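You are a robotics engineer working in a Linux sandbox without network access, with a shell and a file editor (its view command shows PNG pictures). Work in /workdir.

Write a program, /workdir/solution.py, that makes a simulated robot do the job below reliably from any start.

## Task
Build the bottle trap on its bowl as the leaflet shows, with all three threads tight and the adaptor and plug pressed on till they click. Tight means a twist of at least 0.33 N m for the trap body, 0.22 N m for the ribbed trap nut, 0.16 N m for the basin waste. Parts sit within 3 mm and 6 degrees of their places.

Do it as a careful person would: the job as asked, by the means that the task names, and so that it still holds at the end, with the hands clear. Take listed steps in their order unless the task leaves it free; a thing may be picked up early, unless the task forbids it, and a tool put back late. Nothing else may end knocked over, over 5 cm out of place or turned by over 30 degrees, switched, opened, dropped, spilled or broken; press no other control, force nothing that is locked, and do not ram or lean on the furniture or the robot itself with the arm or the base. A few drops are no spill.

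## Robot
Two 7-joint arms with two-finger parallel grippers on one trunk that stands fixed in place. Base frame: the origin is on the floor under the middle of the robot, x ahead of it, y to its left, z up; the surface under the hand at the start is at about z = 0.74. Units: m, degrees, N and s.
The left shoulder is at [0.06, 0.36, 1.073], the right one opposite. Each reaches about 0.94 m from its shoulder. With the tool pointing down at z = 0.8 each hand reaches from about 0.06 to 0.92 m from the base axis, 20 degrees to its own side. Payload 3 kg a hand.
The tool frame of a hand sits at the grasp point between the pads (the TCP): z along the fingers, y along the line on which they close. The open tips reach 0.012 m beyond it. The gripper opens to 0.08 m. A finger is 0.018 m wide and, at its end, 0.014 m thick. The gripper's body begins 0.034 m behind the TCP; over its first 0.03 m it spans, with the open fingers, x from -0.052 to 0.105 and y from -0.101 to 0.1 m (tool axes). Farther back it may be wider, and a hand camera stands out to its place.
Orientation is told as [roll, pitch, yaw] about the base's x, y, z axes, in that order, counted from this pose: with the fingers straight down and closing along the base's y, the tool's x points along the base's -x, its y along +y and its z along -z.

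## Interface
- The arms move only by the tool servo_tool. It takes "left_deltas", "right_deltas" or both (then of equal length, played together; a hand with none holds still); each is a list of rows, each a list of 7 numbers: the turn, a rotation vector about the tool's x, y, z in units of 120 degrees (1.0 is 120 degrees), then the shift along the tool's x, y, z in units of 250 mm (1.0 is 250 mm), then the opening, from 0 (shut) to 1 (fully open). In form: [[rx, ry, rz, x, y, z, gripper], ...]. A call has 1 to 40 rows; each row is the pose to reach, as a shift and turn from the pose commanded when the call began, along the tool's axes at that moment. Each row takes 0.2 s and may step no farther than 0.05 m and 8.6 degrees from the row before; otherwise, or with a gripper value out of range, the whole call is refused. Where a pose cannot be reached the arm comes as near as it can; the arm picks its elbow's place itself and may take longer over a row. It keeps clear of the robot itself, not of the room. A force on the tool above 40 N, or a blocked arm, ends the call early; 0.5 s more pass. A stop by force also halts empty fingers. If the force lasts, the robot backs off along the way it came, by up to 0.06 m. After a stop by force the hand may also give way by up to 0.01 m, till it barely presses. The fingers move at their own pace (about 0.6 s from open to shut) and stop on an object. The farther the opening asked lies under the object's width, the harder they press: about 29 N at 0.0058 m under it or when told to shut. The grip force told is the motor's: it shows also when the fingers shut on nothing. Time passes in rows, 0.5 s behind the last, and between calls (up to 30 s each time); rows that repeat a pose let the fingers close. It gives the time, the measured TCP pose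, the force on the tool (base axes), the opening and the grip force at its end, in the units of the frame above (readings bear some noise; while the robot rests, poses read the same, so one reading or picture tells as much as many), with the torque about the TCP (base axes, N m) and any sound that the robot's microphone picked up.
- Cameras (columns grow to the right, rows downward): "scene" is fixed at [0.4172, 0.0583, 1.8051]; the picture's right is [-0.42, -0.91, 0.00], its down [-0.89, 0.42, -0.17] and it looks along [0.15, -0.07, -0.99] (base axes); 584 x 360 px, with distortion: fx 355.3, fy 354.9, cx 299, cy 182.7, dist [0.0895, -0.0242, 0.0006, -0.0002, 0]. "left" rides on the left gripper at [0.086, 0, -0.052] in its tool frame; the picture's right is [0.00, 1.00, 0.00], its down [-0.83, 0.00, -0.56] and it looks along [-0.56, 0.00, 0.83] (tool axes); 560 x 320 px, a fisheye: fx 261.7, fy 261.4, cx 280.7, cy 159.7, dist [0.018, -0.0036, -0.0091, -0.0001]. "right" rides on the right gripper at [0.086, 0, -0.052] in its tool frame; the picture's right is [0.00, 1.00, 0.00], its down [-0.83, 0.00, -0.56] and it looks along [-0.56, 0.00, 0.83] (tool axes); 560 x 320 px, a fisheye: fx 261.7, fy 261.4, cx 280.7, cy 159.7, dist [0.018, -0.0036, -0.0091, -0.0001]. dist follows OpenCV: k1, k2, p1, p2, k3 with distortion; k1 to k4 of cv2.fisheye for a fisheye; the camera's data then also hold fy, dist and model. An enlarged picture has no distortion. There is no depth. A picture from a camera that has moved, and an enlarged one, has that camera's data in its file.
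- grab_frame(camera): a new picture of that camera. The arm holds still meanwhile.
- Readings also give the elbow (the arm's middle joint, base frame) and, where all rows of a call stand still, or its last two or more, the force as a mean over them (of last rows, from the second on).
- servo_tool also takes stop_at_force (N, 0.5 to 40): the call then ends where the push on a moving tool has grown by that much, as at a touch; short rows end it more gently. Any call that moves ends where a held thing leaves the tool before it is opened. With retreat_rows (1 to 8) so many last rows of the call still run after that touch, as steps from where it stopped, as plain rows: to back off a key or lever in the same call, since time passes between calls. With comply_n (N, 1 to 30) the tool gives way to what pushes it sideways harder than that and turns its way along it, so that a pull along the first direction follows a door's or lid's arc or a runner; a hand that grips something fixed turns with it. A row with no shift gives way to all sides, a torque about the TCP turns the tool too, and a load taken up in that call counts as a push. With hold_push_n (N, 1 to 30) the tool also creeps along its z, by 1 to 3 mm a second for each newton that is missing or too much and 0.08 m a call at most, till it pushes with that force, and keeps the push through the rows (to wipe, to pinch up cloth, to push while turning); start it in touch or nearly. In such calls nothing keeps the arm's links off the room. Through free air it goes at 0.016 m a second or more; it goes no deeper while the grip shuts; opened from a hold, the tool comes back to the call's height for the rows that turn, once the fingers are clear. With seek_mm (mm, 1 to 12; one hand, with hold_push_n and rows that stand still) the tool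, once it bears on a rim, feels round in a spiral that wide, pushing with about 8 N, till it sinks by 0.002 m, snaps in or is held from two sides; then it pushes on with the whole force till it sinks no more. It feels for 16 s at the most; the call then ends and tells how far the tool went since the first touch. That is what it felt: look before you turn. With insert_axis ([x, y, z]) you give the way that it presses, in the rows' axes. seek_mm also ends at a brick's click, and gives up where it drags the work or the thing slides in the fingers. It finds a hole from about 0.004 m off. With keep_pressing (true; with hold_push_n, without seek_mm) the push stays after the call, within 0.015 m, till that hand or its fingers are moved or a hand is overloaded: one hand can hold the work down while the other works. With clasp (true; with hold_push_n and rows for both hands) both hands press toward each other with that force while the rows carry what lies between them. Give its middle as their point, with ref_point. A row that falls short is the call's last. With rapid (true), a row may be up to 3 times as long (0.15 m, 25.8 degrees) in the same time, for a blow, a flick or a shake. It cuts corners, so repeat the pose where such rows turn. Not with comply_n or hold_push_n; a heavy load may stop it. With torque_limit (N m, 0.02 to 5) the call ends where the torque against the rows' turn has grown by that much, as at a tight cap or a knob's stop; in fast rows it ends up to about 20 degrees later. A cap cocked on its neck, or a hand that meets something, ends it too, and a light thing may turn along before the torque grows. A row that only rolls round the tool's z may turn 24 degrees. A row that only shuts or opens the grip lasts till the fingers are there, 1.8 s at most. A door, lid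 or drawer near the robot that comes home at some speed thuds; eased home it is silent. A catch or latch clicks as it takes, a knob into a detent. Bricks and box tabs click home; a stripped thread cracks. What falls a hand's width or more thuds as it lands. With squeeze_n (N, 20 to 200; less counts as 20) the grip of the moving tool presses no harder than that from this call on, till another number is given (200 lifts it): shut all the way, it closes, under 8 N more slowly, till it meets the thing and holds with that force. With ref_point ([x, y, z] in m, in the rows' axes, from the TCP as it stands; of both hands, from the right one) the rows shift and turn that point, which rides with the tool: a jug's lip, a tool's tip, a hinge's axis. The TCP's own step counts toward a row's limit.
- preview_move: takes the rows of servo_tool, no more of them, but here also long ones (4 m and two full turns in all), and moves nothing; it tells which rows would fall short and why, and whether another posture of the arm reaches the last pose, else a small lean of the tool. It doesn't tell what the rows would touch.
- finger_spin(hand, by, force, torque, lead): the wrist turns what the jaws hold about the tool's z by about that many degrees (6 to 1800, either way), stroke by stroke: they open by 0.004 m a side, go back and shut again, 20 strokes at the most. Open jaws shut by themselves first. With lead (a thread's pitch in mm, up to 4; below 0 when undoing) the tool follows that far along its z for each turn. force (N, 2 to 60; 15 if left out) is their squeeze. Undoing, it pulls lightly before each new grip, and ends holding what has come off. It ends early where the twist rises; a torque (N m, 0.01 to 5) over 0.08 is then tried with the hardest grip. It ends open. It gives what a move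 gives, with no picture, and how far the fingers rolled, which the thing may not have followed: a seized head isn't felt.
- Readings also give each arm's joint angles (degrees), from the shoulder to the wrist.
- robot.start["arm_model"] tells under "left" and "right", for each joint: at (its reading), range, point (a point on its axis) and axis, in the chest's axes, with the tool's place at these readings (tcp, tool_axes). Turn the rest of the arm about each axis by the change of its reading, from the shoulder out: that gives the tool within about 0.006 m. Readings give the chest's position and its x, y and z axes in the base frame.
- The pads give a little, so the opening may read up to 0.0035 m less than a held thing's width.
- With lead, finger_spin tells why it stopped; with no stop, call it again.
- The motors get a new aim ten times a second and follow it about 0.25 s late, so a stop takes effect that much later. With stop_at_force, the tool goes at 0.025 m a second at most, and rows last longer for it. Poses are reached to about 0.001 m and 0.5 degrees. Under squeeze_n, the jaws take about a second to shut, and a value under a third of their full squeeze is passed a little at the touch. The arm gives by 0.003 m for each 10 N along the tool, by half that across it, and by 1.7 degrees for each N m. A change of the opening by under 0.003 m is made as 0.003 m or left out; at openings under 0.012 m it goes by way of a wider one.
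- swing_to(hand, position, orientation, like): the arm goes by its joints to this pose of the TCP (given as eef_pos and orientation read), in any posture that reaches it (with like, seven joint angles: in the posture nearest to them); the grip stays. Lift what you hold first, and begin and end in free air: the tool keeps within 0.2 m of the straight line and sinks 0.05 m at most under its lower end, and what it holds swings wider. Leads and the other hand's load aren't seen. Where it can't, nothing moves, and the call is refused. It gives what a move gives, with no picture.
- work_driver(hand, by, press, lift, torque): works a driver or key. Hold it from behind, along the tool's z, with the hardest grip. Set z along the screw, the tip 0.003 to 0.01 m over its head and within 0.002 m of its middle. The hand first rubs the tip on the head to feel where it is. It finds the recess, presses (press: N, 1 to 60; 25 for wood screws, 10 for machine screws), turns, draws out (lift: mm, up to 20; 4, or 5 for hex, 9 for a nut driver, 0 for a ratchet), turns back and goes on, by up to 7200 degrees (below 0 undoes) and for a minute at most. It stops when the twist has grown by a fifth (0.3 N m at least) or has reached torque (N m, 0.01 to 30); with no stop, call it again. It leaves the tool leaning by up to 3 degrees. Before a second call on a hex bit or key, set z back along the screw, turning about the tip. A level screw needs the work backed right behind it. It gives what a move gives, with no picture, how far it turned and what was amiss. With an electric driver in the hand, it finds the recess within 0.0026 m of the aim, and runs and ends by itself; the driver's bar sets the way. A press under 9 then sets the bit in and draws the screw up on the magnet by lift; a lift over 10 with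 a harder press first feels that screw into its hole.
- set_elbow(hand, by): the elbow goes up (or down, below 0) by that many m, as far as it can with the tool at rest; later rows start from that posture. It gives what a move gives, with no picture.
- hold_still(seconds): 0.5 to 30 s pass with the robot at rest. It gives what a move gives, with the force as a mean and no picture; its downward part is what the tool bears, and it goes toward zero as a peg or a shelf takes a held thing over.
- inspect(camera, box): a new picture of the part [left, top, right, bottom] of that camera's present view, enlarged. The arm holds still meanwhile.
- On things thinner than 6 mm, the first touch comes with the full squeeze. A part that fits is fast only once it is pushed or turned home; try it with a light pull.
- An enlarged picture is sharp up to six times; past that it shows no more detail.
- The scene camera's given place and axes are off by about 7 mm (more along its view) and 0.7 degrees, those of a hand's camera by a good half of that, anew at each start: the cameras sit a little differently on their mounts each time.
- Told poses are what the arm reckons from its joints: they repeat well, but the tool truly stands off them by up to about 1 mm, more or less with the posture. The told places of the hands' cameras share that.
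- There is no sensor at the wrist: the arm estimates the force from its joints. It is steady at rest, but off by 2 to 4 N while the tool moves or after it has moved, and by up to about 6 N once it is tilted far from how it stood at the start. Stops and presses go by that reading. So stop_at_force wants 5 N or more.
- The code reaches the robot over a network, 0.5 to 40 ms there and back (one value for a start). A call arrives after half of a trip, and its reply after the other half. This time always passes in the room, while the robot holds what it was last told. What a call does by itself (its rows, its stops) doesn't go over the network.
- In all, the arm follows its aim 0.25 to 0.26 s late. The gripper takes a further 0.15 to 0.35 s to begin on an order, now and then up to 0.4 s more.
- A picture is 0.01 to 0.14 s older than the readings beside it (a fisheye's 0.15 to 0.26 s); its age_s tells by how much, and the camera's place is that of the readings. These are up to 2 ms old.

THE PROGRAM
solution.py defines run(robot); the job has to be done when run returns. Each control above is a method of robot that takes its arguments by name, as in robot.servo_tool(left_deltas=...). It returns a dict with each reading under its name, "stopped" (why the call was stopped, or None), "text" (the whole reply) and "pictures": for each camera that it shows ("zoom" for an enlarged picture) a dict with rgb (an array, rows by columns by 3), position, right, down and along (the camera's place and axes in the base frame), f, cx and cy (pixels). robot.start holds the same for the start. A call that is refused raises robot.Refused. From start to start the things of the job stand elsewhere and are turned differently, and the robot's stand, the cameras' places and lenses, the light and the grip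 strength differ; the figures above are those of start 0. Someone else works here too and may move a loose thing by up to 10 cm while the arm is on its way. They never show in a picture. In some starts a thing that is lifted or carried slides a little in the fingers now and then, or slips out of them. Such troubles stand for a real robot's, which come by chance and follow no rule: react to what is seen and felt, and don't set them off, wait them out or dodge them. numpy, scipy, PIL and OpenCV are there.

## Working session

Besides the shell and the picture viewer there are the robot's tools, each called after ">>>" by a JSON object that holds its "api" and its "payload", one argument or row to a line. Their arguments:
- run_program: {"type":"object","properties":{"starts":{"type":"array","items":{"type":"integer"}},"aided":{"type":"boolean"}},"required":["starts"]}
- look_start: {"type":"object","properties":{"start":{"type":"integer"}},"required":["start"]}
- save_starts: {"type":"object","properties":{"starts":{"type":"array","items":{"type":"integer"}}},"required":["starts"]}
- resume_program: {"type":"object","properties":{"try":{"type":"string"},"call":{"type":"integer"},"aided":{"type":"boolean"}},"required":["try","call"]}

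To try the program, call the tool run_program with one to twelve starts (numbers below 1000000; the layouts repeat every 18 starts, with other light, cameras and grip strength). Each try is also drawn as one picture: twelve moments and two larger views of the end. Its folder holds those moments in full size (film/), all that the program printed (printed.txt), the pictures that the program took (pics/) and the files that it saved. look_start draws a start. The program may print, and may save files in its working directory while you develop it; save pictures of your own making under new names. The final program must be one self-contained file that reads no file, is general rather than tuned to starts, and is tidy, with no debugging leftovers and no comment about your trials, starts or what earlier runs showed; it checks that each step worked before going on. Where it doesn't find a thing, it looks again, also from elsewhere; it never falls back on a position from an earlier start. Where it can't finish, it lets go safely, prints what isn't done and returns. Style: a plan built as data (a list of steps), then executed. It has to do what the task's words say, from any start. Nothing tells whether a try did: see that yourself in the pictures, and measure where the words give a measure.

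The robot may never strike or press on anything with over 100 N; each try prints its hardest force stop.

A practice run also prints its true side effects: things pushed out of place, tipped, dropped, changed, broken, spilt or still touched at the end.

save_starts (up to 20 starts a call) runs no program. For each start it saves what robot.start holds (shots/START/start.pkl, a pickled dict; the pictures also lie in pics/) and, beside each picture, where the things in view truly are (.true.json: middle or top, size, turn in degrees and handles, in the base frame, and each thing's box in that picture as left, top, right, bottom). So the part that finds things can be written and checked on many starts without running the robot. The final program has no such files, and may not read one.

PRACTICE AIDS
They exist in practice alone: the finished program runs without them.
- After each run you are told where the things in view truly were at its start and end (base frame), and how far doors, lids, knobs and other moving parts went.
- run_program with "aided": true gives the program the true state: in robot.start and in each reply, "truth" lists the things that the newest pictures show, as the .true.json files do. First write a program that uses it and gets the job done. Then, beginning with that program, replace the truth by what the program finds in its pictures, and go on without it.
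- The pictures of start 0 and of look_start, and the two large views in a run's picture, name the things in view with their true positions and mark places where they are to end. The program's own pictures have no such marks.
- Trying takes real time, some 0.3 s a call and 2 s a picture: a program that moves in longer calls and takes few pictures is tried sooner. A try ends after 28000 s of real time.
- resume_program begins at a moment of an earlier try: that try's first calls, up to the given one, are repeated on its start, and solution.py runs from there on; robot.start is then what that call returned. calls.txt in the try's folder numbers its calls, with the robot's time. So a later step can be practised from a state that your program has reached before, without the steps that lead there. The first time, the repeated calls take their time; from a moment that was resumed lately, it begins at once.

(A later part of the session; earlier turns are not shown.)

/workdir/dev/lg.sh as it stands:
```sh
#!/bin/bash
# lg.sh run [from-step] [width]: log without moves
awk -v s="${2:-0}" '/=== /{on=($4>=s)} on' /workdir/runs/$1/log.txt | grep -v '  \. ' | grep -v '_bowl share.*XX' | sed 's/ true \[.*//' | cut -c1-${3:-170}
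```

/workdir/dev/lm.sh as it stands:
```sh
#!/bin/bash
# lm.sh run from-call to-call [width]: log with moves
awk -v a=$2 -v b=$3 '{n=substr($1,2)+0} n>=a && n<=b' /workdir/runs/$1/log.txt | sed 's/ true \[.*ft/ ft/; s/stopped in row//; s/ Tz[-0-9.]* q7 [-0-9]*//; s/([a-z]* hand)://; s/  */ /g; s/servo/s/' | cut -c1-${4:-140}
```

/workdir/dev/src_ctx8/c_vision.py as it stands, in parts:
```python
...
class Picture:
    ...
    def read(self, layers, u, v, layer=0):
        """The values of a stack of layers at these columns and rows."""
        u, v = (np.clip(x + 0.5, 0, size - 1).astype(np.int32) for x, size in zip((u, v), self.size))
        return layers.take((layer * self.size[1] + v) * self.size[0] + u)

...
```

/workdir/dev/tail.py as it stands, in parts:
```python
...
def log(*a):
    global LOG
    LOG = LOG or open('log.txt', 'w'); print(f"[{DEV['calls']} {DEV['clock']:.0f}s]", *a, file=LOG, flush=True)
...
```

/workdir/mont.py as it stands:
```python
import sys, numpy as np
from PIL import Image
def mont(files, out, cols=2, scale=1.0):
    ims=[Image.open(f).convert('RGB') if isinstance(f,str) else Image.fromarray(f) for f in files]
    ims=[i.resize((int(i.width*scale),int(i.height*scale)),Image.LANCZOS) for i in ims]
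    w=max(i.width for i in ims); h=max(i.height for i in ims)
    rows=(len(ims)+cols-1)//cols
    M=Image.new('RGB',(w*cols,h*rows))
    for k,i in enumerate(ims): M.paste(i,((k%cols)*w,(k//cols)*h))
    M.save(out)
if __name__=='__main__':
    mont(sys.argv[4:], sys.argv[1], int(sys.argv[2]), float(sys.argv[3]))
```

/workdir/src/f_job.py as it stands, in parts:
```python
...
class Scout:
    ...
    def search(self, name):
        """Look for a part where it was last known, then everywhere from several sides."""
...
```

```bash
cd /workdir; dev/lg.sh 044_start251 8 150 | head -50; echo; dev/lm.sh 044_start252 60 112 150 | grep -v "hunt" | tail -60
```

```text
[193 512s] === 8 put the cone seal onto the inlet pipe (try 0) real 1235s cpu 53s
[193 512s] choose cone seat   ('left', 0, -16.6, [-0.26, 0.97, 0.0])
[197 527s] ov060_cone share 0.93 moved [ 1.6  2.2 -1. ] err [ 0.1  0.2 -0.4] tilt 0/0
[205 541s] ov061_cone share 0.74 moved [ 0.7  0.3 -1.7] err [ 0.1 -0.2 -0.5] tilt 4/4
[205 541s] ov062_pipe share 0.47 moved [ 2.9  4.1 -2.6] err [ 3.2  3.4 -4.4] tilt 0/4
[211 550s] ov063_cone share 0.69 moved [-1.6 -2.7 30.5] err [-0.   0.5 -1.3] tilt 34/33
[222 571s] ov064_cone share 0.68 moved [-4.  -4.2 -0.3] err [-0.6 -0.7  0.3] tilt 2/0
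[222 571s] MISHAP the cone seal does not sit right
[222 571s] === 8 put the cone seal onto the inlet pipe (try 1) real 1389s cpu 59s
[224 575s] ov065_cone share 0.70 moved [-3.4 -3.9 -1.2] err [-0.  -0.4 -0.7] tilt 2/0
[234 594s] ov066_cone share 0.64 moved [-4.2 -4.2 -1.3] err [-0.7  0.4 -0.7] tilt 4/0
[234 594s] MISHAP the cone seal does not sit right
[234 594s] === 8 put the cone seal onto the inlet pipe (try 2) real 1447s cpu 62s
[236 597s] ov067_cone share 0.66 moved [-4.2 -3.8 -0.5] err [-0.8  0.6  0. ] tilt 3/0
[248 628s] ov068_cone share 0.63 moved [-3.6 -4.4 -0.9] err [-0.3 -0.8 -0.4] tilt 2/0
[248 628s] MISHAP the cone seal does not sit right
[248 628s] === 8 put the cone seal onto the inlet pipe (try 3) real 1509s cpu 66s
[251 639s] ov069_cone share 0.67 moved [-5.3 -2.8  2.6] err [-1.9  0.6  3.2] tilt 4/0
[261 659s] ov070_cone share 0.68 moved [-4.9 -2.9 -0.3] err [-1.5  0.5  0.2] tilt 5/0
[261 659s] MISHAP the cone seal does not sit right
[261 659s] === 8 put the cone seal onto the inlet pipe (try 4) real 1566s cpu 69s
[263 663s] ov071_cone share 0.61 moved [-4.2 -4.2 -1.7] err [-0.8 -0.7 -1.1] tilt 3/0
[273 684s] ov072_cone share 0.93 moved [-2.9 -3.3 -0.9] err [ 0.3  0.1 -0.3] tilt 3/0
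[273 684s] MISHAP the cone seal does not sit right
[273 684s] === 8 put the cone seal onto the inlet pipe (try 5) real 1607s cpu 72s
[275 691s] ov073_cone share 0.66 moved [-3.1 -3.6 -1.5] err [ 0.3 -0.1 -1. ] tilt 2/0
[286 720s] ov074_cone share 0.58 moved [-3.8 -4.7 -0.4] err [-0.5 -1.   0.2] tilt 4/0
[286 720s] MISHAP the cone seal does not sit right
[286 720s] === 8 put the cone seal onto the inlet pipe (try 6) real 1661s cpu 74s
[289 731s] ov075_cone share 0.66 moved [-3.5 -3.7 -0.8] err [-0.2 -0.1 -0.3] tilt 3/0
[299 750s] ov076_cone share 0.71 moved [-3.9 -4.  -0.8] err [-0.5 -0.5 -0.2] tilt 3/0
[299 750s] MISHAP the cone seal does not sit right
[299 750s] === 8 put the cone seal onto the inlet pipe (try 7) real 1707s cpu 78s
[301 753s] ov077_cone share 0.69 moved [-3.4 -4.2 -1.8] err [-0.  -0.7 -1.2] tilt 3/0
[311 774s] ov078_cone share 0.69 moved [-4.7 -3.1  1.1] err [-1.3  0.4  1.6] tilt 3/0
[311 774s] MISHAP the cone seal does not sit right
[312 780s] END real 1762s cpu 81s

[60 139s] . l s3 [560.7 268.2 848.2] [-0.1 0. 30.2] w65.7 g0 F[ 1.6 -0.3 -0.1] 
[61 139s] ov029_seal share 0.95 moved [-0.4 1. -4.3] err [-1.7 1.5 -1. ] tilt 7/7 ft [0.757, 0.77]
[62 141s] . l s2 [560.8 268.2 848.2] [ 0. 0. 30.2] w14.2 g0 F[ 1.2 -0.2 -0.3] 
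[63 142s] . l s2 [560.3 269.7 817.7] [-0.1 0. 30.2] w14.2 g0 F[1.3 0.5 0. ] 
[64 146s] . l s19 [560.3 269. 776. ] [-0.1 0. 30.2] w14.2 g0 F[0.5 0. 1.2] 19 TOUCH
[65 147s] . l s1 [560.3 268.9 776. ] [-0.1 0. 30.2] w14.2 g0 F[-0.2 0.2 3.8] 
[66 149s] . l s3 [560.3 269.8 776.3] [-0.2 0.1 30.2] w4.0 g22 F[ 0.6 -1.4 3.9] 
[67 150s] . l s4 [560. 269.2 805.3] [-0.2 0.1 30.1] w4.0 g22 F[ 1.1 0. -1.2] 
[68 154s] . l s14 [670.2 23.8 855.6] [-7.6 0.7 29.9] w0.0 g9 F[ 0.2 0.2 -0.4] 14 the held thing left the tool; the commanded pose is now the measured 
[68 154s] MISHAP the bowl seal slipped out of the fingers
[68 154s] === 2 put the bowl seal onto the bowl (try 1) real 339s cpu 32s
[69 156s] . l s9 [672.9 1.5 886.8] [0. 0. 0.1] w0.0 g28 F[-0.5 0.8 -0.1] 
[70 156s] ov030_seal share 0.31 moved [-1.2 -4.8 1.9] err [-4.4 4.1 -5. ] tilt 25/39 ft [0.775, 0.824]
[71 159s] . l s8 [673.4 -1.8 886.2] [-0.1 0. 20.3] w0.0 g28 F[-0.3 -0.4 0.6] 
[72 159s] ov031_seal share 0.40 moved [-1.3 -3.8 -0.7] err [-4.4 5. -7.6] tilt 30/39 ft [0.775, 0.824]
[73 164s] . l s20 [680.8 10.1 886.3] [ -0.1 0.2 -79.7] w0.0 g28 F[ 0.5 -1.2 -0.8] 
[74 164s] ov032_seal share 0.27 moved [ 0.4 -1.5 1.2] err [-2.8 7.4 -5.7] tilt 29/39 ft [0.775, 0.824]
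[75 166s] . l s8 [662.6 56.1 996.5] [ 0.1 -0.1 -70.1] w0.0 g28 F[0.7 0.7 0.9] 
[77 171s] . l s18 [624.8 -9.2 996.6] [ 0.1 -0.1 9.9] w0.0 g28 F[1.6 1.2 1.2] 
[79 177s] . l s18 [ 579.8 424. 1104.7] [-0.2 0.1 60.7] w0.0 g28 F[-0.7 -0.3 0.5] 
[81 179s] . l s9 [ 549.7 248.2 1104.9] [-0.2 0. 41.1] w0.0 g28 F[ 1.4 -0.8 0.7] 
[83 182s] . l s9 [ 529.5 70.1 1104.2] [ 0.2 -0.1 21.5] w0.0 g28 F[0.6 1.3 0.9] 
[85 187s] . l s21 [ 359.2 559.8 1150. ] [-0.2 0.1 30. ] w0.0 g28 F[-0.1 -0.8 0.7] 
[86 191s] . r s18 [ 592.9 -213. 1105.1] [-0.2 -0.1 68.5] w79.9 g0 F[-0.4 -1.2 1.2] 
[88 193s] . r s10 [ 558.4 -403.2 1104.8] [-0.1 0.2 49.2] w79.9 g0 F[-2. -1.9 0.8] 
[90 196s] . r s9 [ 533.7 -574. 1105.4] [-0.3 0.1 29.4] w79.9 g0 F[-0.5 -0.6 -0.1] 
[92 205s] . r s12 [ 359.9 -560.5 1150.1] [ 0.1 0. -29.9] w79.9 g0 F[-1.9 -1.4 0.2] 
[93 208s] . l s10 [ 527.3 490.7 1104.5] [ 0.1 -0.1 15.8] w0.0 g28 F[-0.1 -0.6 0.8] 
[95 210s] . l s10 [ 521.9 328.2 1104.6] [-0.1 0.1 -3.7] w0.0 g28 F[0.2 0.2 0.4] 
[97 213s] . l s9 [ 530.7 155.3 1104.9] [ 0. 0.1 -23.2] w0.0 g28 F[-0.3 0.6 -0.3] 
[99 217s] . l s18 [ 359.8 559.7 1150.6] [ 0. 0. 29.8] w0.0 g28 F[2.3 0.7 0.6] 
[100 221s] . r s18 [ 529.4 -152.9 1105.6] [ 0.2 -0.2 23.9] w79.9 g0 F[-3.1 -0.5 -0.7] 
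[102 224s] . r s9 [ 519.8 -326.9 1104.4] [-0.2 -0.1 4.1] w79.9 g0 F[-1.4 0.1 -0.2] 
[104 226s] . r s9 [ 522.2 -489.1 1105.3] [ -0.2 0. -15.7] w79.9 g0 F[-1.3 -0.7 -1.4] 
[106 235s] . r s10 [ 360.4 -560.6 1150. ] [ 0.2 0.3 -29.9] w79.9 g0 F[-2.3 -0.3 0.6] 
[107 239s] . l s16 [ 537.2 575.7 1104.6] [ 0.1 0. -29.4] w0.0 g28 F[-0.2 0.1 0.2] 
[109 242s] . l s15 [ 560.3 404.8 1105. ] [ 0.1 0. -48.9] w0.0 g28 F[1. 0.7 0.9] 
[111 246s] . l s13 [ 591.9 214.4 1104.8] [ 0.1 0.2 -68.5] w0.0 g28 F[1. 0. 0.8] 
```

```bash
cd /workdir && dev/lm.sh 044_start251 176 222 150; python3 mont.py view/a.png 3 0.8 runs/044_start251/ov059* runs/044_start251/ov06[2-4]* runs/044_start252/ov03[0-1]*
```

```text
[176 470s] . r s2 [ 533.4 50.5 1002.5] [-0.6 0.2 59.9] w65.2 g0 F[-0.4 -2.7 -0.5] 
[177 470s] ov056_adaptor share 0.69 moved [-0.5 0.7 -0.5] err [-0.8 0.1 -1.1] tilt 2/3 ft [0.9, 0.938]
[178 472s] . r s2 [532. 50.9 976.9] [-0.1 0.1 59.9] w65.2 g0 F[-0.8 -1.5 0.5] 
[179 476s] . r s19 [532. 51. 932.1] [-0.1 0.1 59.9] w65.2 g0 F[-1.9 -2.1 1.8] 
[180 478s] . r s3 [532. 51. 932.] [-0.1 0.1 59.9] w48.3 g36 F[-1.8 -2. 1.9] 
[181 480s] . r s3 [531.5 51.1 962.2] [-0.1 0.1 59.9] w48.3 g36 F[-0.6 -0.9 -0.4] 
[182 483s] . r s12 [ 494.3 -130.9 823.1] [-0.2 0.1 60. ] w48.3 g36 F[ 1.6 -2.3 1.4] 
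[183 483s] ov057_adaptor share 0.61 moved [ 0.2 -0.6 -0.4] err [-0.3 0.5 -1.4] tilt 3/3 ft [0.79, 0.829]
[183 483s] ov058_adaptor share 0.56 moved [ 0.2 -0.3 0.2] err [-0.5 0.3 -0.8] tilt 2/3 ft [0.79, 0.829]
[184 485s] . r s4 [ 495. -131.4 793.2] [ 1.3 -0.5 59.9] w48.3 g36 F[ 0.5 -2.4 2.1] 
[185 488s] . r s9 [ 495.1 -131.2 783.7] [ 1.3 -0.7 60. ] w48.3 g36 F[-0.1 -1.5 1.5] 9 TOUCH
[186 489s] . r s2 [ 495.1 -131.1 783.7] [ 1.3 -0.7 60. ] w64.3 g0 F[ 0. -1.3 1.1] 
[187 490s] . r s4 [ 494.2 -131.4 813.5] [ 1.3 -0.7 60. ] w64.3 g0 F[-0.1 -0.7 -1. ] 
[188 495s] . r s22 [ 360.8 -560.5 1150.4] [ -0.1 0.2 -29.9] w64.3 g0 F[ 1.4 -1.4 3. ] 
[189 497s] . l s2 [532.5 53.3 886.6] [178.3 -85.1 91.8] w50.4 g0 F[2.1 2. 0.8] 
[190 498s] . l s6 [532.8 123.3 880.5] [178.2 -85.1 92. ] w50.4 g0 F[ 0.9 -0.5 2.1] 
[191 506s] . l s36 [ 359.5 558.9 1150.7] [ 0.1 -0.1 30. ] w50.4 g0 F[-0.5 0.5 0. ] 
[192 512s] . r s25 [524.8 52.7 975. ] [ -0.2 -0.4 -19.3] w64.3 g0 F[ 0.7 -1.9 0.1] 
[193 512s] ov059_pipe share 0.88 moved [ 0.3 -3.4 -0.2] err [ 0.3 -0.8 -1.8] tilt 4/4 ft [0.819, 0.91]
[193 512s] done: err [ 0.3 -0.8 -1.8] tilt 0/4 ft [0.819, 0.91]
[193 512s] === 8 put the cone seal onto the inlet pipe (try 0) real 1235s cpu 53s
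[193 512s] choose cone seat ('left', 0, -16.6, [-0.26, 0.97, 0.0])
[194 519s] . r s25 [ 362.5 -561.8 1147.4] [ 0.1 0.3 -29.7] w64.3 g0 F[-1.8 0.8 3.1] 
[195 525s] . l s28 [ 425.2 -118.3 840.4] [ 0.1 -0.2 15.1] w50.4 g0 F[-0.2 1.6 1. ] 
[196 527s] . l s2 [ 425.3 -118.2 840.4] [ 0.1 -0.2 15.1] w66.4 g0 F[-0.3 1.8 1. ] 
[197 527s] ov060_cone share 0.93 moved [ 1.6 2.2 -1. ] err [ 0.1 0.2 -0.4] tilt 0/0 ft [0.761, 0.766]
[198 529s] . l s2 [ 425.2 -118.2 840.4] [ 0.1 -0.2 15.1] w14.0 g0 F[-0.2 1.8 0.8] 
[199 530s] . l s2 [ 426.6 -116.2 815.9] [ 0.1 -0.2 15.1] w14.0 g0 F[-0.6 1.7 1.3] 
[200 534s] . l s19 [ 428. -116.3 776.5] [-0.2 0.3 15.1] w14.0 g0 F[0.3 0.5 0.7] 17 TOUCH
[201 534s] . l s1 [ 428.1 -116.2 776.5] [-0.2 0.2 15.1] w14.0 g1 F[0.1 1.2 3.7] 
[202 536s] . l s3 [ 427.2 -116. 776.3] [ 0.1 0.1 14.7] w4.6 g22 F[0.6 1.6 3.6] 
[203 538s] . l s4 [ 427.4 -115.6 805.4] [ 0.1 0.1 14.7] w4.6 g22 F[0.5 1.2 0.3] 
[204 541s] . l s12 [538.6 34.1 961. ] [ 0. 0.2 14.8] w4.6 g22 F[ 0.4 0.6 -0.2] 
[205 541s] ov061_cone share 0.74 moved [ 0.7 0.3 -1.7] err [ 0.1 -0.2 -0.5] tilt 4/4 ft [0.943, 0.951]
[205 541s] ov062_pipe share 0.47 moved [ 2.9 4.1 -2.6] err [ 3.2 3.4 -4.4] tilt 0/4 ft [0.819, 0.91]
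[206 543s] . l s3 [540.2 35.7 932.4] [ 4.4 0.2 14.9] w4.6 g22 F[-0.7 2.7 0.9] 
[207 544s] . l s12 [539.9 34.8 923.7] [ 4.3 0.2 14.9] w4.6 g22 F[-1.8 1.1 1.2] 6 TOUCH
[208 546s] . l s2 [540. 34.8 923.7] [ 4.3 0.2 14.9] w11.6 g0 F[-2. 0.9 1.2] 
[209 547s] . l s4 [540.1 35. 953.7] [ 4.3 0.2 14.9] w11.6 g0 F[-0.8 1. -1.6] 
[210 550s] . l s11 [528.8 49.1 978.3] [ 0. 0.2 27.2] w11.6 g0 F[ 0.2 1. -0.9] 
[211 550s] ov063_cone share 0.69 moved [-1.6 -2.7 30.5] err [-0. 0.5 -1.3] tilt 34/33 ft [0.889, 0.923]
[212 555s] . l s11 [538.1 51.6 979.3] [ 2.4 18.7 29.3] w11.6 g0 F[-0.9 0.5 0.7] 
[213 556s] . l s2 [538.1 51.6 979.4] [ 2.4 18.6 28.9] w58.4 g0 F[-0.8 0.2 0.6] 
[214 557s] . l s2 [537.8 51.4 954. ] [ 2.4 18.7 28.9] w58.4 g0 F[0.2 0.2 0. ] 
[215 562s] . l s19 [537.8 51.5 909.5] [ 2.4 18.6 28.9] w58.4 g0 F[-0.8 0.7 1.1] 
[216 563s] . l s2 [537.7 51.5 909.5] [ 2.4 18.6 28.9] w39.1 g9 F[-0.7 0.7 1.2] 
[217 565s] . l s5 [531. 48. 913.7] [ -0.3 -15.1 29. ] w37.7 g5 F[0.5 1.7 0.9] 
[218 566s] . l s8 [531.8 48.7 911.2] [ -0.2 -15. 29. ] w37.7 g4 F[-1.2 0.4 -0.1] 4 TOUCH
[219 568s] . l s2 [531.8 48.7 911.2] [ -0.2 -15. 29. ] w57.7 g0 F[-1.1 0.4 -0.1] 
[220 569s] . l s5 [531. 48.5 961.6] [ -0.2 -15. 29. ] w57.7 g0 F[-1.1 1.1 -0.9] 
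[221 571s] . l s9 [528. 48.5 978.9] [-0.1 0. 27.1] w57.7 g0 F[ 0.2 0.8 -0.8] 
[222 571s] ov064_cone share 0.68 moved [-4. -4.2 -0.3] err [-0.6 -0.7 0.3] tilt 2/0 ft [0.872, 0.877]
[222 571s] MISHAP the cone seal does not sit right
[222 571s] === 8 put the cone seal onto the inlet pipe (try 1) real 1389s cpu 59s
```

View /workdir/view/a.png

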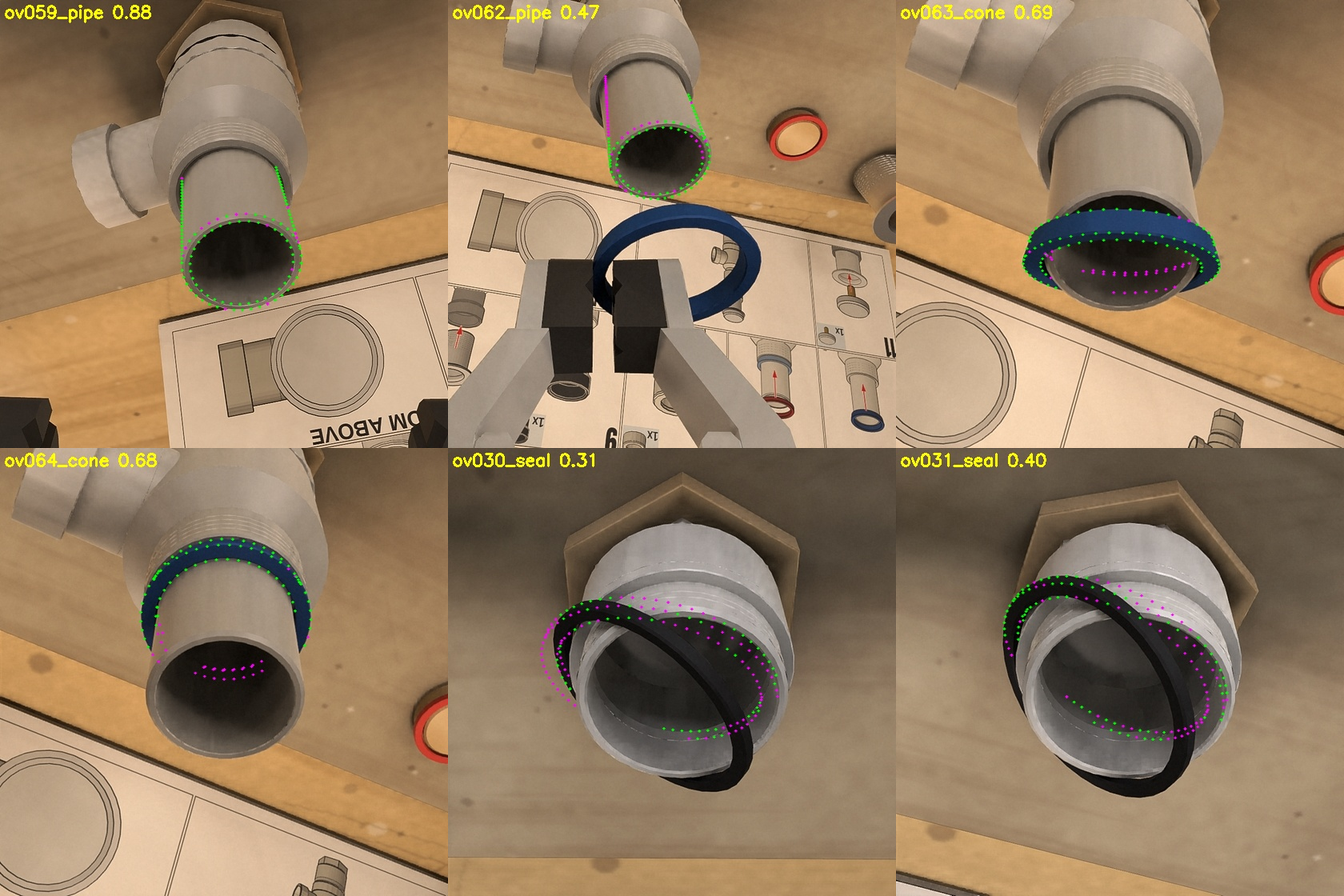

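```bash
cd /workdir && cat > dev/r18.py <<'E'
import re,glob,numpy as np
for f in sorted(glob.glob('runs/0[34][0-9]*/log.txt')):
    T=open(f).read(); m=re.search(r'calibrated.*? true \[([^\]]*)\]',T)
    if not m: continue
    ax=np.array(m[1].split(),float); seen=set()
    for m in re.finditer(r'ov\d+_(seal|cone|slip) share ([\d.]+) .*?tilt (\d+)/(\d+) true \[([^\]]*)\]',T):
        c=np.array(m[5].split(),float); off=np.linalg.norm((c-ax)[:2]); rim=803 if m[1]=='seal' else 907.5
        if off<25 and int(m[4])>9 and c[2]<rim+8 and (m[1],m[4]) not in seen:
            seen.add((m[1],m[4])); print(f[5:-8],m[1],'share',m[2],'tilt',m[3],m[4],'off %.1f dz %.1f'%(off,c[2]-rim))
E
python3 dev/r18.py; grep -n "def match" -A42 src/c_vision.py; grep -n "def level" -A6 src/*.py;  grep -n "def firmness" -A8 src/*.py
```

```text
030_start19 slip share 0.88 tilt 16 19 off 1.0 dz -3.5
030_start19 slip share 0.90 tilt 23 23 off 1.4 dz -3.5
030_start19 slip share 0.90 tilt 23 22 off 1.0 dz -3.5
030_start25 seal share 0.90 tilt 10 10 off 0.0 dz -4.0
035_start199 seal share 0.96 tilt 14 12 off 0.0 dz -3.0
035_start202 slip share 0.90 tilt 16 19 off 1.4 dz -3.5
035_start210 slip share 0.86 tilt 1 180 off 0.0 dz -29.5
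036_start199 seal share 0.40 tilt 27 36 off 7.8 dz -3.0
036_start199 seal share 0.73 tilt 25 17 off 1.4 dz -2.0
036_start200 cone share 0.97 tilt 14 14 off 0.0 dz -2.5
036_start200 cone share 0.97 tilt 13 12 off 0.0 dz -2.5
036_start201 seal share 0.79 tilt 10 11 off 0.0 dz -4.0
036_start210 seal share 0.80 tilt 2 180 off 1.0 dz -9.0
036_start212 cone share 0.97 tilt 27 27 off 5.0 dz -2.5
036_start214 seal share 0.77 tilt 12 13 off 0.0 dz -3.0
036_start214 seal share 0.76 tilt 15 15 off 1.4 dz -2.0
036_start214 seal share 0.79 tilt 16 16 off 2.0 dz -2.0
038_start216 cone share 0.97 tilt 14 14 off 1.0 dz -2.5
038_start217 seal share 0.88 tilt 16 15 off 0.0 dz -2.0
038_start217 cone share 0.98 tilt 16 16 off 0.0 dz -2.5
038_start217 cone share 0.96 tilt 17 18 off 1.0 dz -2.5
038_start217 cone share 0.94 tilt 13 13 off 1.0 dz -3.5
038_start218 cone share 0.95 tilt 32 33 off 3.6 dz -2.5
038_start219 seal share 0.75 tilt 10 10 off 0.0 dz -4.0
038_start219 cone share 0.87 tilt 26 26 off 1.4 dz -2.5
038_start219 cone share 0.92 tilt 12 12 off 0.0 dz -3.5
038_start221 cone share 0.98 tilt 17 15 off 1.0 dz -2.5
038_start221 cone share 0.92 tilt 10 11 off 1.0 dz -3.5
038_start224 cone share 0.93 tilt 19 19 off 1.0 dz -2.5
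038_start224 cone share 0.91 tilt 21 20 off 1.0 dz -2.5
038_start224 cone share 0.95 tilt 18 18 off 1.0 dz -2.5
038_start225 cone share 0.96 tilt 16 16 off 1.0 dz -2.5
038_start227 cone share 0.98 tilt 18 18 off 1.0 dz -2.5
038_start227 cone share 0.97 tilt 17 16 off 0.0 dz -2.5
039_start228 cone share 0.92 tilt 19 19 off 0.0 dz -2.5
039_start228 cone share 0.95 tilt 15 15 off 2.0 dz -1.5
039_start229 slip share 0.89 tilt 14 15 off 0.0 dz -3.5
039_start230 slip share 0.89 tilt 32 31 off 2.8 dz -3.5
039_start231 seal share 0.77 tilt 11 11 off 0.0 dz -4.0
039_start232 cone share 0.91 tilt 26 26 off 2.0 dz -2.5
039_start233 slip share 0.81 tilt 22 22 off 0.0 dz -3.5
039_start233 slip share 0.82 tilt 14 14 off 0.0 dz -3.5
039_start237 cone share 0.92 tilt 17 17 off 0.0 dz -2.5
039_start237 slip share 0.89 tilt 32 32 off 3.0 dz -3.5
039_start238 slip share 0.88 tilt 31 31 off 2.2 dz -3.5
039_start241 slip share 0.80 tilt 22 22 off 1.0 dz -3.5
039_start242 slip share 0.99 tilt 11 12 off 1.0 dz -2.5
044_start244 slip share 0.87 tilt 24 23 off 2.0 dz -2.5
044_start247 cone share 0.97 tilt 12 11 off 0.0 dz -3.5
044_start250 seal share 0.87 tilt 13 13 off 0.0 dz -3.0
044_start251 cone share 0.69 tilt 34 33 off 3.2 dz -1.5
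044_start252 seal share 0.31 tilt 25 39 off 8.5 dz -3.0
044_start253 seal share 0.80 tilt 17 17 off 2.0 dz -1.0
185:def match(shape, guesses, picture, covers, offsets, stiffness):
186-    """The share and pose of the shape's best match in one close picture, from these guesses moved by these offsets.
187-    Of two matches that are about as good, the one nearer to the first guess wins."""
188-    starts = [pose for _, pose, _ in best_of(slide(shape, guesses, picture, offsets, 1.5 * MM), 6)]
189-
190-    def best(poses):
191-        return max((fit(shape, pose, [picture], stiffness, covers) for pose in poses),
192-                   key=lambda found: found[0] - min(0.1, 10 * length((found[1] - guesses[0])[:3, 3])))
193-
194-    found = best(guesses[:1] + starts)
195-    return best([found[1], *depths(shape, found[1], picture, 3 * MM)[1:]]) if len(offsets) > 1 else found
196-
197-
198-def hunt(part, stances, pictures, places, wood, taken):
199-    """Where a part may be round these places, away from those that are taken: shares and poses, the best first."""
200-    shape, starts, found = part.shape, [], []
201-    for place in places:
202-        views = [picture for picture in pictures if picture.shows(place, 0.02)]
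203-        for picture in sorted(views, key=lambda view: -view.scale(place) * (1 + view.shows(place, 0.07)))[:2]:
204-            poses = [shift(*place) @ stance for stance in stances]
205-            starts += best_of(slide(shape, poses, picture, level(0.045, 3 * MM), 3 * MM), 4)
206-    starts = [start for start in starts if not taken(apply(start[1], shape.middle))]
207-    for _, pose, picture in best_of(starts, 6 if len(stances) == 1 else 14):
208-        views = [view for view in pictures if view is picture or view.shows(apply(pose, shape.middle), 0.025)]
209-        pose = fit(shape, sound(shape, pose, picture, views, 20 * MM, 2 * MM), views, firmness(8, 10), reaches=(4, 3, 2, 1.5))[1]
210-        shares = [0.0]
211-        for view in views:
212-            share, seen = fit(shape, pose, [view], firmness((1, 1, 0.3), 1), reaches=(2, 1.2, 1.0))
213-            if share > 0.3 and view.coloured(part, view.colours(apply(seen, shape.skin)), wood).mean() > 0.3:
214-                shares.append(share)
215-        shares.sort(reverse=True)
216-        found.append((np.mean(shares[:2]) if len(views) > 1 else 0.8 * shares[0], pose))
217-    found = best_of(found, len(found))
218-    middles = [apply(pose, shape.middle) for _, pose in found]
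219-    return [find for k, find in enumerate(found) if all(length(middles[k] - middle) > 0.02 for middle in middles[:k])]
220-
221-
222-def find_board(pictures):
223-    """The share and pose of the board's best match in wide pictures."""
224-    guesses = [shift(0.63, 0, TABLE + 0.012) @ turn("z", bearing) for bearing in range(-12, 13, 3)]
225-    starts = [start for picture in pictures
226-              for start in best_of(slide(BOARD, guesses, picture, level(0.25, 7 * MM), 7 * MM), 2)]
227-    share, pose = best_of([fit(BOARD, pose, pictures, firmness((20, 20, 0.1), (0.01, 0.01, 3)), reaches=(10, 7, 5, 4))
src/c_vision.py:156:def level(reach, step):
src/c_vision.py-157-    """Level offsets of up to reach."""
src/c_vision.py-158-    return lattice(*[span(-reach, reach, step)] * 2, [0])
src/c_vision.py-159-
src/c_vision.py-160-
src/c_vision.py-161-def slide(shape, poses, picture, offsets, slack):
src/c_vision.py-162-    """Each pose moved by the offset at which it best matches the picture, with that match."""
src/c_vision.py:122:def firmness(shifts, turns, frame=np.eye(4)):
src/c_vision.py-123-    """How hard a fit holds on to a pose that may be off by so many mm along, and degrees about, the frame's axes."""
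src/c_vision.py-124-    axes = np.kron(np.eye(2), frame[:3, :3])
src/c_vision.py-125-    return axes * np.r_[np.full(3, shifts) * MM, np.radians(np.full(3, turns))] ** -2.0 @ axes.T
src/c_vision.py-126-
src/c_vision.py-127-
src/c_vision.py-128-def fit(shape, pose, pictures, stiffness, covers=(), reaches=(2.5, 1.6, 1.0, 0.7)):
src/c_vision.py-129-    """Move the shape till its edges lie on those of the pictures; gives the share that does, and the pose."""
src/c_vision.py-130-    change, share = np.zeros(6), 0.0
```

```bash
cd /workdir && grep -n "MISHAP" -B14 runs/044_start244/log.txt | cut -d: -f2- | cut -d- -f2- | sed 's/ true \[.*ft/ ft/; s/  */ /g; s/ Tz[-0-9.]* q7 [-0-9]*//' | cut -c1-200 | head -24; echo; dev/lg.sh 044_start243 4 190 | grep -E "body|===" | head -24;  grep -E "ov[0-9]*_body|done" runs/044_start243/log.txt | grep -o "^\[[0-9]*\|yaw [-0-9.]*" | paste - - | head -20
```

```text
 1, the hardest at 40 N
 1, the hardest at 40 N
 1, the hardest at 40 N
 1, the hardest at 40 N
 1, the hardest at 40 N
0.7] tilt 0/0 ft [0.863, 0.883]
[305 808s] === 12 put the adaptor onto the inlet pipe (try 0) real 1892s cpu 73s
[305 808s] choose adaptor seat ('right', 0, 0, [-0.26, 0.97, 0.0])
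 1, the hardest at 40 N
[307 812s] ov083_adaptor share 0.71 moved [ 0.3 -0.8 -0.3] err [-0.3 0.7 -0.8] tilt 0/0 ft [0.752, 0.788]
 1, the hardest at 40 N
 1, the hardest at 40 N
 1, the hardest at 40 N
 1, the hardest at 40 N
[311 821s] MISHAP the fingers missed the adaptor

[90 212s] === 4 put the trap body onto the dip tube (try 0) real 397s cpu 33s
[90 212s] choose body seat   ('left', 60, 0, [0.71, 0.71, 0.0])
[93 219s] ov037_body share 0.69 moved [-1.2 -1.2 -0.8] err [-0.9 -1.  -1.1] tilt 91/92
[99 234s] ov038_body share 0.67 moved [-1.   1.2 -2.5] err [ 0.3 -0.9 -1.1] tilt 1/1
[99 234s] ov039_body share 0.42 moved [-0.4  0.2 -0.1] err [ 0.6 -1.5  1.2] tilt 0/1
[105 247s] ov041_body share 0.78 moved [ 0.1  0.2 -0.8] err [ 0.  -0.2 -0.8] tilt 0/0
[105 247s] === 5 screw the trap body tight (try 0) real 458s cpu 37s
[110 267s] ov042_body share 0.74 moved [-0.1  1.2 -0.8] err [ 0.6  0.6 -0.7] tilt 1/0
[118 352s] ov043_body share 0.73 moved [ 0.1 -0.9 -6.3] err [ 0.6 -0.1 -1.2] tilt 1/0
[132 375s] === 6 put the inlet pipe onto the trap body (try 0) real 787s cpu 40s
[141 391s] ov047_body share 0.42 moved [ 0.4 -0.6 -0. ] err [ 0.8 -0.6 -0. ] tilt 0/0
[147 403s] === 7 make sure that the inlet pipe is the right way up (try 0) real 849s cpu 43s
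[188 498s] === 8 put the cone seal onto the inlet pipe (try 0) real 1077s cpu 49s
[206 537s] === 9 put the slip ring onto the inlet pipe (try 0) real 1159s cpu 53s
[221 565s] === 10 put the trap nut onto the inlet pipe (try 0) real 1234s cpu 56s
[236 601s] === 11 screw the trap nut tight (try 0) real 1312s cpu 60s
[265 716s] === 12 put the adaptor onto the inlet pipe (try 0) real 1611s cpu 62s
[280 749s] === 13 press the adaptor on till it clicks (try 0) real 1676s cpu 66s
[291 778s] === 14 put the basin waste onto the adaptor (try 0) real 1737s cpu 68s
[306 807s] === 15 screw the basin waste tight (try 0) real 1792s cpu 71s
[355 980s] === 16 put the plug onto the basin waste (try 0) real 2187s cpu 76s
[371 1021s] === 17 press the plug on till it clicks (try 0) real 2236s cpu 79s
[45	yaw -133.0
[74	yaw -90.0
[90	yaw 38.0
[93	yaw -133.0
[99	yaw 102.0
[99	yaw 102.0
[105	yaw 100.0
[105	yaw 100.0
[110	yaw 100.0
[118	yaw -91.0
[132	yaw -95.0
[141	yaw -95.0
[147	yaw -26.0
[188	yaw -28.0
[206	yaw -98.0
[221	yaw -90.0
[236	yaw -141.0
[265	yaw 23.0
[280	yaw 92.0
[291	yaw 92.0
```

```bash
cd /workdir && grep -E "^\[(99|1[0-3][0-9]) " runs/044_start243/log.txt | sed 's/  */ /g; s/ F\[[^]]*\]//' | cut -c1-175 | head -48; grep -n "hardest" runs/044_start244/log.txt | head -1 | cut -c1-60; n=$(grep -n "hardest" runs/044_start244/log.txt | head -1 | cut -d: -f1); sed -n "$((n-8)),$((n+4))p" runs/044_start244/log.txt | sed 's/ true \[.*ft/ ft/; s/  */ /g' | cut -c1-200;  grep -E "^\[(31[0-9]|32[0-9]) " runs/044_start244/log.txt | grep -v '  \. ' | cut -c1-160
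```

```text
[99 234s] ov038_body share 0.67 moved [-1. 1.2 -2.5] err [ 0.3 -0.9 -1.1] tilt 1/1 true [577. -35. 895.] yaw 102.0 ft [0.856, 0.934]
[99 234s] ov039_body share 0.42 moved [-0.4 0.2 -0.1] err [ 0.6 -1.5 1.2] tilt 0/1 true [577. -35. 895.] yaw 102.0 ft [0.856, 0.934]
[99 234s] ov040_dip share 0.63 moved [0.3 0.5 3. ] err [ 0.3 -0.1 2.8] tilt 0/0 true [582. -50. 796.] yaw 38.0 ft [0.772, 0.82]
[100 237s] . l servo3 [578.3 -50.8 901.4] [ 0.3 60. -160.9] w39.1 g28 Tz-0.29 q7 -46 
[101 240s] . l servo14 [579.6 -51.6 875.3] [ 0.9 60.1 -160.4] w39.1 g28 Tz-0.23 q7 -43 stopped in row 13 (left hand): TOUCH
[102 241s] . l servo2 [578.7 -51.1 875.4] [ 0.3 59.7 -160.9] w55.5 g0 Tz0.05 q7 -44 
[103 242s] . l servo3 [578.4 -51.1 905.3] [ 0.2 59.7 -161. ] w55.5 g0 Tz-0.10 q7 -47 
[104 247s] . l servo18 [591.3 -47.3 946.7] [ 0.2 0.1 -158.3] w55.5 g0 Tz0.06 q7 -115 
[105 247s] ov041_body share 0.78 moved [ 0.1 0.2 -0.8] err [ 0. -0.2 -0.8] tilt 0/0 true [580. -36. 840.] yaw 100.0 ft [0.802, 0.878]
[105 247s] done: err [ 0. -0.2 -0. ] tilt 0/0 true [580. -36. 840.] yaw 100.0 ft [0.802, 0.878]
[105 247s] === 5 screw the trap body tight (try 0) real 458s cpu 37s
[106 257s] . l servo40 [ 398.1 468.1 1119.9] [2.2 1. 1.5] w55.5 g0 Tz0.05 q7 -11 
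[107 259s] . l servo9 [ 363.7 560.8 1150.8] [-0.1 -0.3 29.7] w55.5 g0 Tz-0.01 q7 2 
[108 264s] . r servo23 [582.9 -50. 945.7] [ -0.1 0.2 -30.2] w12.2 g0 Tz0.11 q7 70 
[109 267s] . r servo9 [574.8 -45.3 946.8] [ -0.4 0.1 -29.2] w12.2 g0 Tz0.01 q7 70 
[110 267s] ov042_body share 0.74 moved [-0.1 1.2 -0.8] err [ 0.6 0.6 -0.7] tilt 1/0 true [580. -36. 840.] yaw 100.0 ft [0.802, 0.878]
[111 269s] . r servo2 [574.7 -45.4 946.7] [ 0. 0.2 -29.2] w58.1 g0 Tz0.07 q7 70 
[112 270s] . r servo2 [583.3 -49.4 920.2] [ 0.1 0. -30. ] w58.1 g0 Tz0.08 q7 72 
[113 275s] . r servo19 [582.9 -49.1 874.7] [ 0.1 0.1 -30. ] w58.1 g0 Tz-0.02 q7 74 
[114 348s] . r finge0 [583.7 -50.5 869.9] [ 0.2 0.2 -7.1] w60.4 g0 Tz-0.05 q7 36 fingers rolled: 928.0 | strokes: 7 | stopped: the twist at the wrist rose to the torque asked 
[115 349s] . r servo2 [583.8 -50.6 869.9] [ 0.1 0.2 -1.2] w60.4 g0 Tz0.02 q7 30 
[116 351s] . r servo5 [583.6 -50.4 920. ] [ 0.1 0.2 -1.3] w60.4 g0 Tz0.07 q7 31 
[117 352s] . r servo4 [573.3 -48.8 945.9] [-0.1 -0.2 0.7] w60.4 g0 Tz-0.01 q7 30 
[118 352s] ov043_body share 0.73 moved [ 0.1 -0.9 -6.3] err [ 0.6 -0.1 -1.2] tilt 1/0 true [583. -64. 834.] yaw -91.0 ft [0.796, 0.872]
[119 357s] . r servo19 [583.7 -49.9 917. ] [ 0.1 0.2 89.9] w60.4 g0 Tz0.05 q7 -56 
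[120 359s] . r servo2 [583.7 -49.9 917. ] [ 0.1 0.2 89.8] w71.4 g0 Tz0.06 q7 -56 
[121 360s] . r servo2 [583.8 -50.2 891.2] [ 0.1 0.3 89.9] w71.4 g0 Tz0.00 q7 -55 
[122 364s] . r servo19 [583.5 -50.1 846.3] [ 0.1 0.2 89.9] w71.4 g0 Tz0.04 q7 -54 
[123 366s] . r servo3 [583.5 -50.1 846.3] [ 0. 0.2 89.8] w53.6 g28 Tz0.07 q7 -54 
[124 366s] . r hold_0 [583.5 -50.1 846.3] [ 0. 0.2 89.8] w53.6 g28 Tz0.05 q7 -54 
[125 367s] . r servo2 [583.5 -50. 846.3] [-0.1 0.2 88.9] w53.6 g28 Tz0.07 q7 -53 
[126 368s] . r servo2 [583.5 -49.9 846.3] [-0.1 0.1 87.9] w53.6 g28 Tz0.06 q7 -52 
[127 369s] . r servo2 [583.5 -49.9 846.3] [-0.1 0.2 86.6] w53.6 g29 Tz0.04 q7 -51 
[128 370s] . r servo2 [583.4 -50.1 846.3] [-0.1 0.3 85.5] w53.6 g28 Tz0.02 q7 -50 
[129 371s] . r servo2 [583.3 -50. 846.3] [-0.2 0.3 84.9] w53.6 g28 Tz-0.55 q7 -49 
[130 372s] . r hold_0 [583.3 -50. 846.2] [-0.2 0.3 84.8] w53.6 g28 Tz-0.50 q7 -49 
[131 373s] . r servo2 [583.3 -50. 846.2] [-0.2 0.3 84.2] w71.8 g0 Tz0.05 q7 -49 
[132 375s] . r servo6 [583.6 -50.3 916.4] [-0.2 0.3 84.2] w71.8 g0 Tz0.02 q7 -50 
[132 375s] done: err [ 1.6 -0.1 -0. ] tilt 0/0 true [582. -64. 834.] yaw -95.0 ft [0.796, 0.872]
[132 375s] === 6 put the inlet pipe onto the trap body (try 0) real 787s cpu 40s
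[132 375s] choose pipe seat ('right', 0, 0, [-1.0, 0.0, 0.0])
[133 378s] . r servo8 [560.3 77.8 899.3] [-0.2 0.2 90.1] w71.8 g0 Tz-0.13 q7 -44 
[134 379s] . r servo2 [560.3 77.7 899.2] [-0.1 0.2 90.1] w57.8 g0 Tz-0.13 q7 -44 
[135 379s] ov044_pipe share 0.91 moved [0.9 1. 0.2] err [ 0.9 -0.1 -0.2] tilt 0/0 true [561. 79. 796.] yaw -26.0 ft [0.752, 0.84]
[136 381s] . r servo2 [561.2 78.6 873.7] [-0.1 0.2 90.1] w57.8 g0 Tz0.08 q7 -44 
[137 385s] . r servo19 [561.1 78.4 828.3] [-0.1 0.2 90.1] w57.8 g0 Tz0.00 q7 -43 
[138 387s] . r servo3 [561.1 78.4 828.4] [-0.1 0.2 90.1] w31.2 g28 Tz-0.01 q7 -43 
[139 388s] . r servo4 [561. 78.6 859.1] [-0.1 0.2 90.1] w31.2 g28 Tz-0.02 q7 -43 
272:[211 547s]   . r servo3 [ 530.9 -235.4  775.9] [  0.    
[203 533s] choose cone seat ('right', 0, 16.6, [0.5, 0.87, 0.0])
[204 537s] . r servo11 [ 531.3 -235.8 839.8] [ 0.1 0.2 -30.1] w63.8 g0 F[ 2.2 -1.6 -1.2] Tz-0.21 q7 52 
[205 538s] . r servo2 [ 531.3 -235.8 839.8] [ 0.1 0.2 -30.1] w66.8 g0 F[ 2.1 -1.5 -1.2] Tz-0.23 q7 52 
[206 538s] ov062_cone share 0.97 moved [-0.1 0.2 -0.9] err [-0.4 0.6 -0.4] tilt 1/0 ft [0.761, 0.766]
[207 540s] . r servo2 [ 531.3 -235.8 839.9] [ 0.1 0.2 -30.1] w14.4 g0 F[ 2.1 -1.5 -1.2] Tz-0.22 q7 52 
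[208 541s] . r servo2 [ 530.7 -235.3 815.3] [ 0.1 0.2 -30. ] w14.4 g0 F[ 1.4 -0.9 -1.2] Tz-0.29 q7 55 
[209 545s] . r servo19 [ 531. -235. 775.9] [ 0.1 0.2 -30.1] w14.4 g0 F[ 1.8 -0.7 -1.5] Tz-0.25 q7 58 stopped in row 17 (right hand): TOUCH
[210 546s] . r servo1 [ 531. -235. 775.9] [ 0.1 0.1 -30.1] w14.4 g0 F[ 1.1 -0.6 1.1] Tz-0.24 q7 58 
[211 547s] . r servo3 [ 530.9 -235.4 775.9] [ 0. 0. -30.2] w4.8 g28 F[1.2 0.5 0.2] Tz-0.27 q7 58 stops so far: 1, the hardest at 40 N | stopped in row 2 (right hand): the force on the tool passed its 
[212 548s] . r servo4 [ 530.7 -235.5 806.1] [ 0. 0. -30.2] w4.8 g17 F[ 2.1 -1.1 -1.7] Tz-0.04 q7 56 stops so far: 1, the hardest at 40 N
[213 552s] . r servo13 [640.7 -86.3 961.1] [ 0.1 0. -30.3] w4.8 g16 F[ 2.6 0. -1.2] Tz-0.17 q7 62 stops so far: 1, the hardest at 40 N
[214 552s] ov063_cone share 0.87 moved [-0. -1.5 -1.6] err [ 0.4 -0.8 -1.9] tilt 1/1 ft [0.946, 0.952]
[214 552s] ov064_pipe share 0.76 moved [ 0.3 -0.4 0. ] err [-0.1 0.4 -1.6] tilt 0/0 ft [0.82, 0.908]
[311 821s] MISHAP the fingers missed the adaptor
[311 821s] === 12 put the adaptor onto the inlet pipe (try 1) real 1910s cpu 74s
[315 829s] hunt adaptor x1 0.66 0s err [ 0.4 -0.8 -2.5] tilt 2/0 true [ 490. -410.  770.] yaw 46.0 ft [0.752, 0.788] [np.float64(0.0)]
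[315 829s] choose adaptor seat   ('right', 0, 0, [-0.87, 0.5, 0.0])
[317 832s] ov084_adaptor share 0.69 moved [-0.1  0.5 -0.7] err [ 0.4 -0.4 -1.1] tilt 0/0 true [ 490. -410.  770.] yaw 46.0 ft [0.752, 0.788]
[323 845s] ov085_adaptor share 0.50 moved [ 0.  -0.8  0.5] err [-0.5 -0.1 -0.7] tilt 1/0 true [ 632. -102.  963.] yaw 1.0 ft [0.945, 0.981]
[323 845s] ov086_adaptor share 0.48 moved [ 0.5 -0.5  0.1] err [-0.5  0.1 -1.2] tilt 1/0 true [ 632. -102.  963.] yaw 1.0 ft [0.945, 0.981]
[323 845s] ov087_pipe share 0.61 moved [3.2 1.8 0. ] err [ 0.5  0.2 -1.6] tilt 0/0 true [ 633. -100.  864.] yaw 76.0 ft [0.82, 0.908]
[329 855s] ov088_adaptor share 0.68 moved [-0.5 -0.1 -1.2] err [ 0.1  0.1 -1.6] tilt 0/0 true [ 633. -100.  919.] yaw 1.0 ft [0.901, 0.937]
[329 855s] done: err [ 0.1  0.1 -0.5] tilt 0/0 true [ 633. -100.  919.] yaw 1.0 ft [0.901, 0.937]
[329 855s] === 13 press the adaptor on till it clicks (try 0) real 1982s cpu 78s
```

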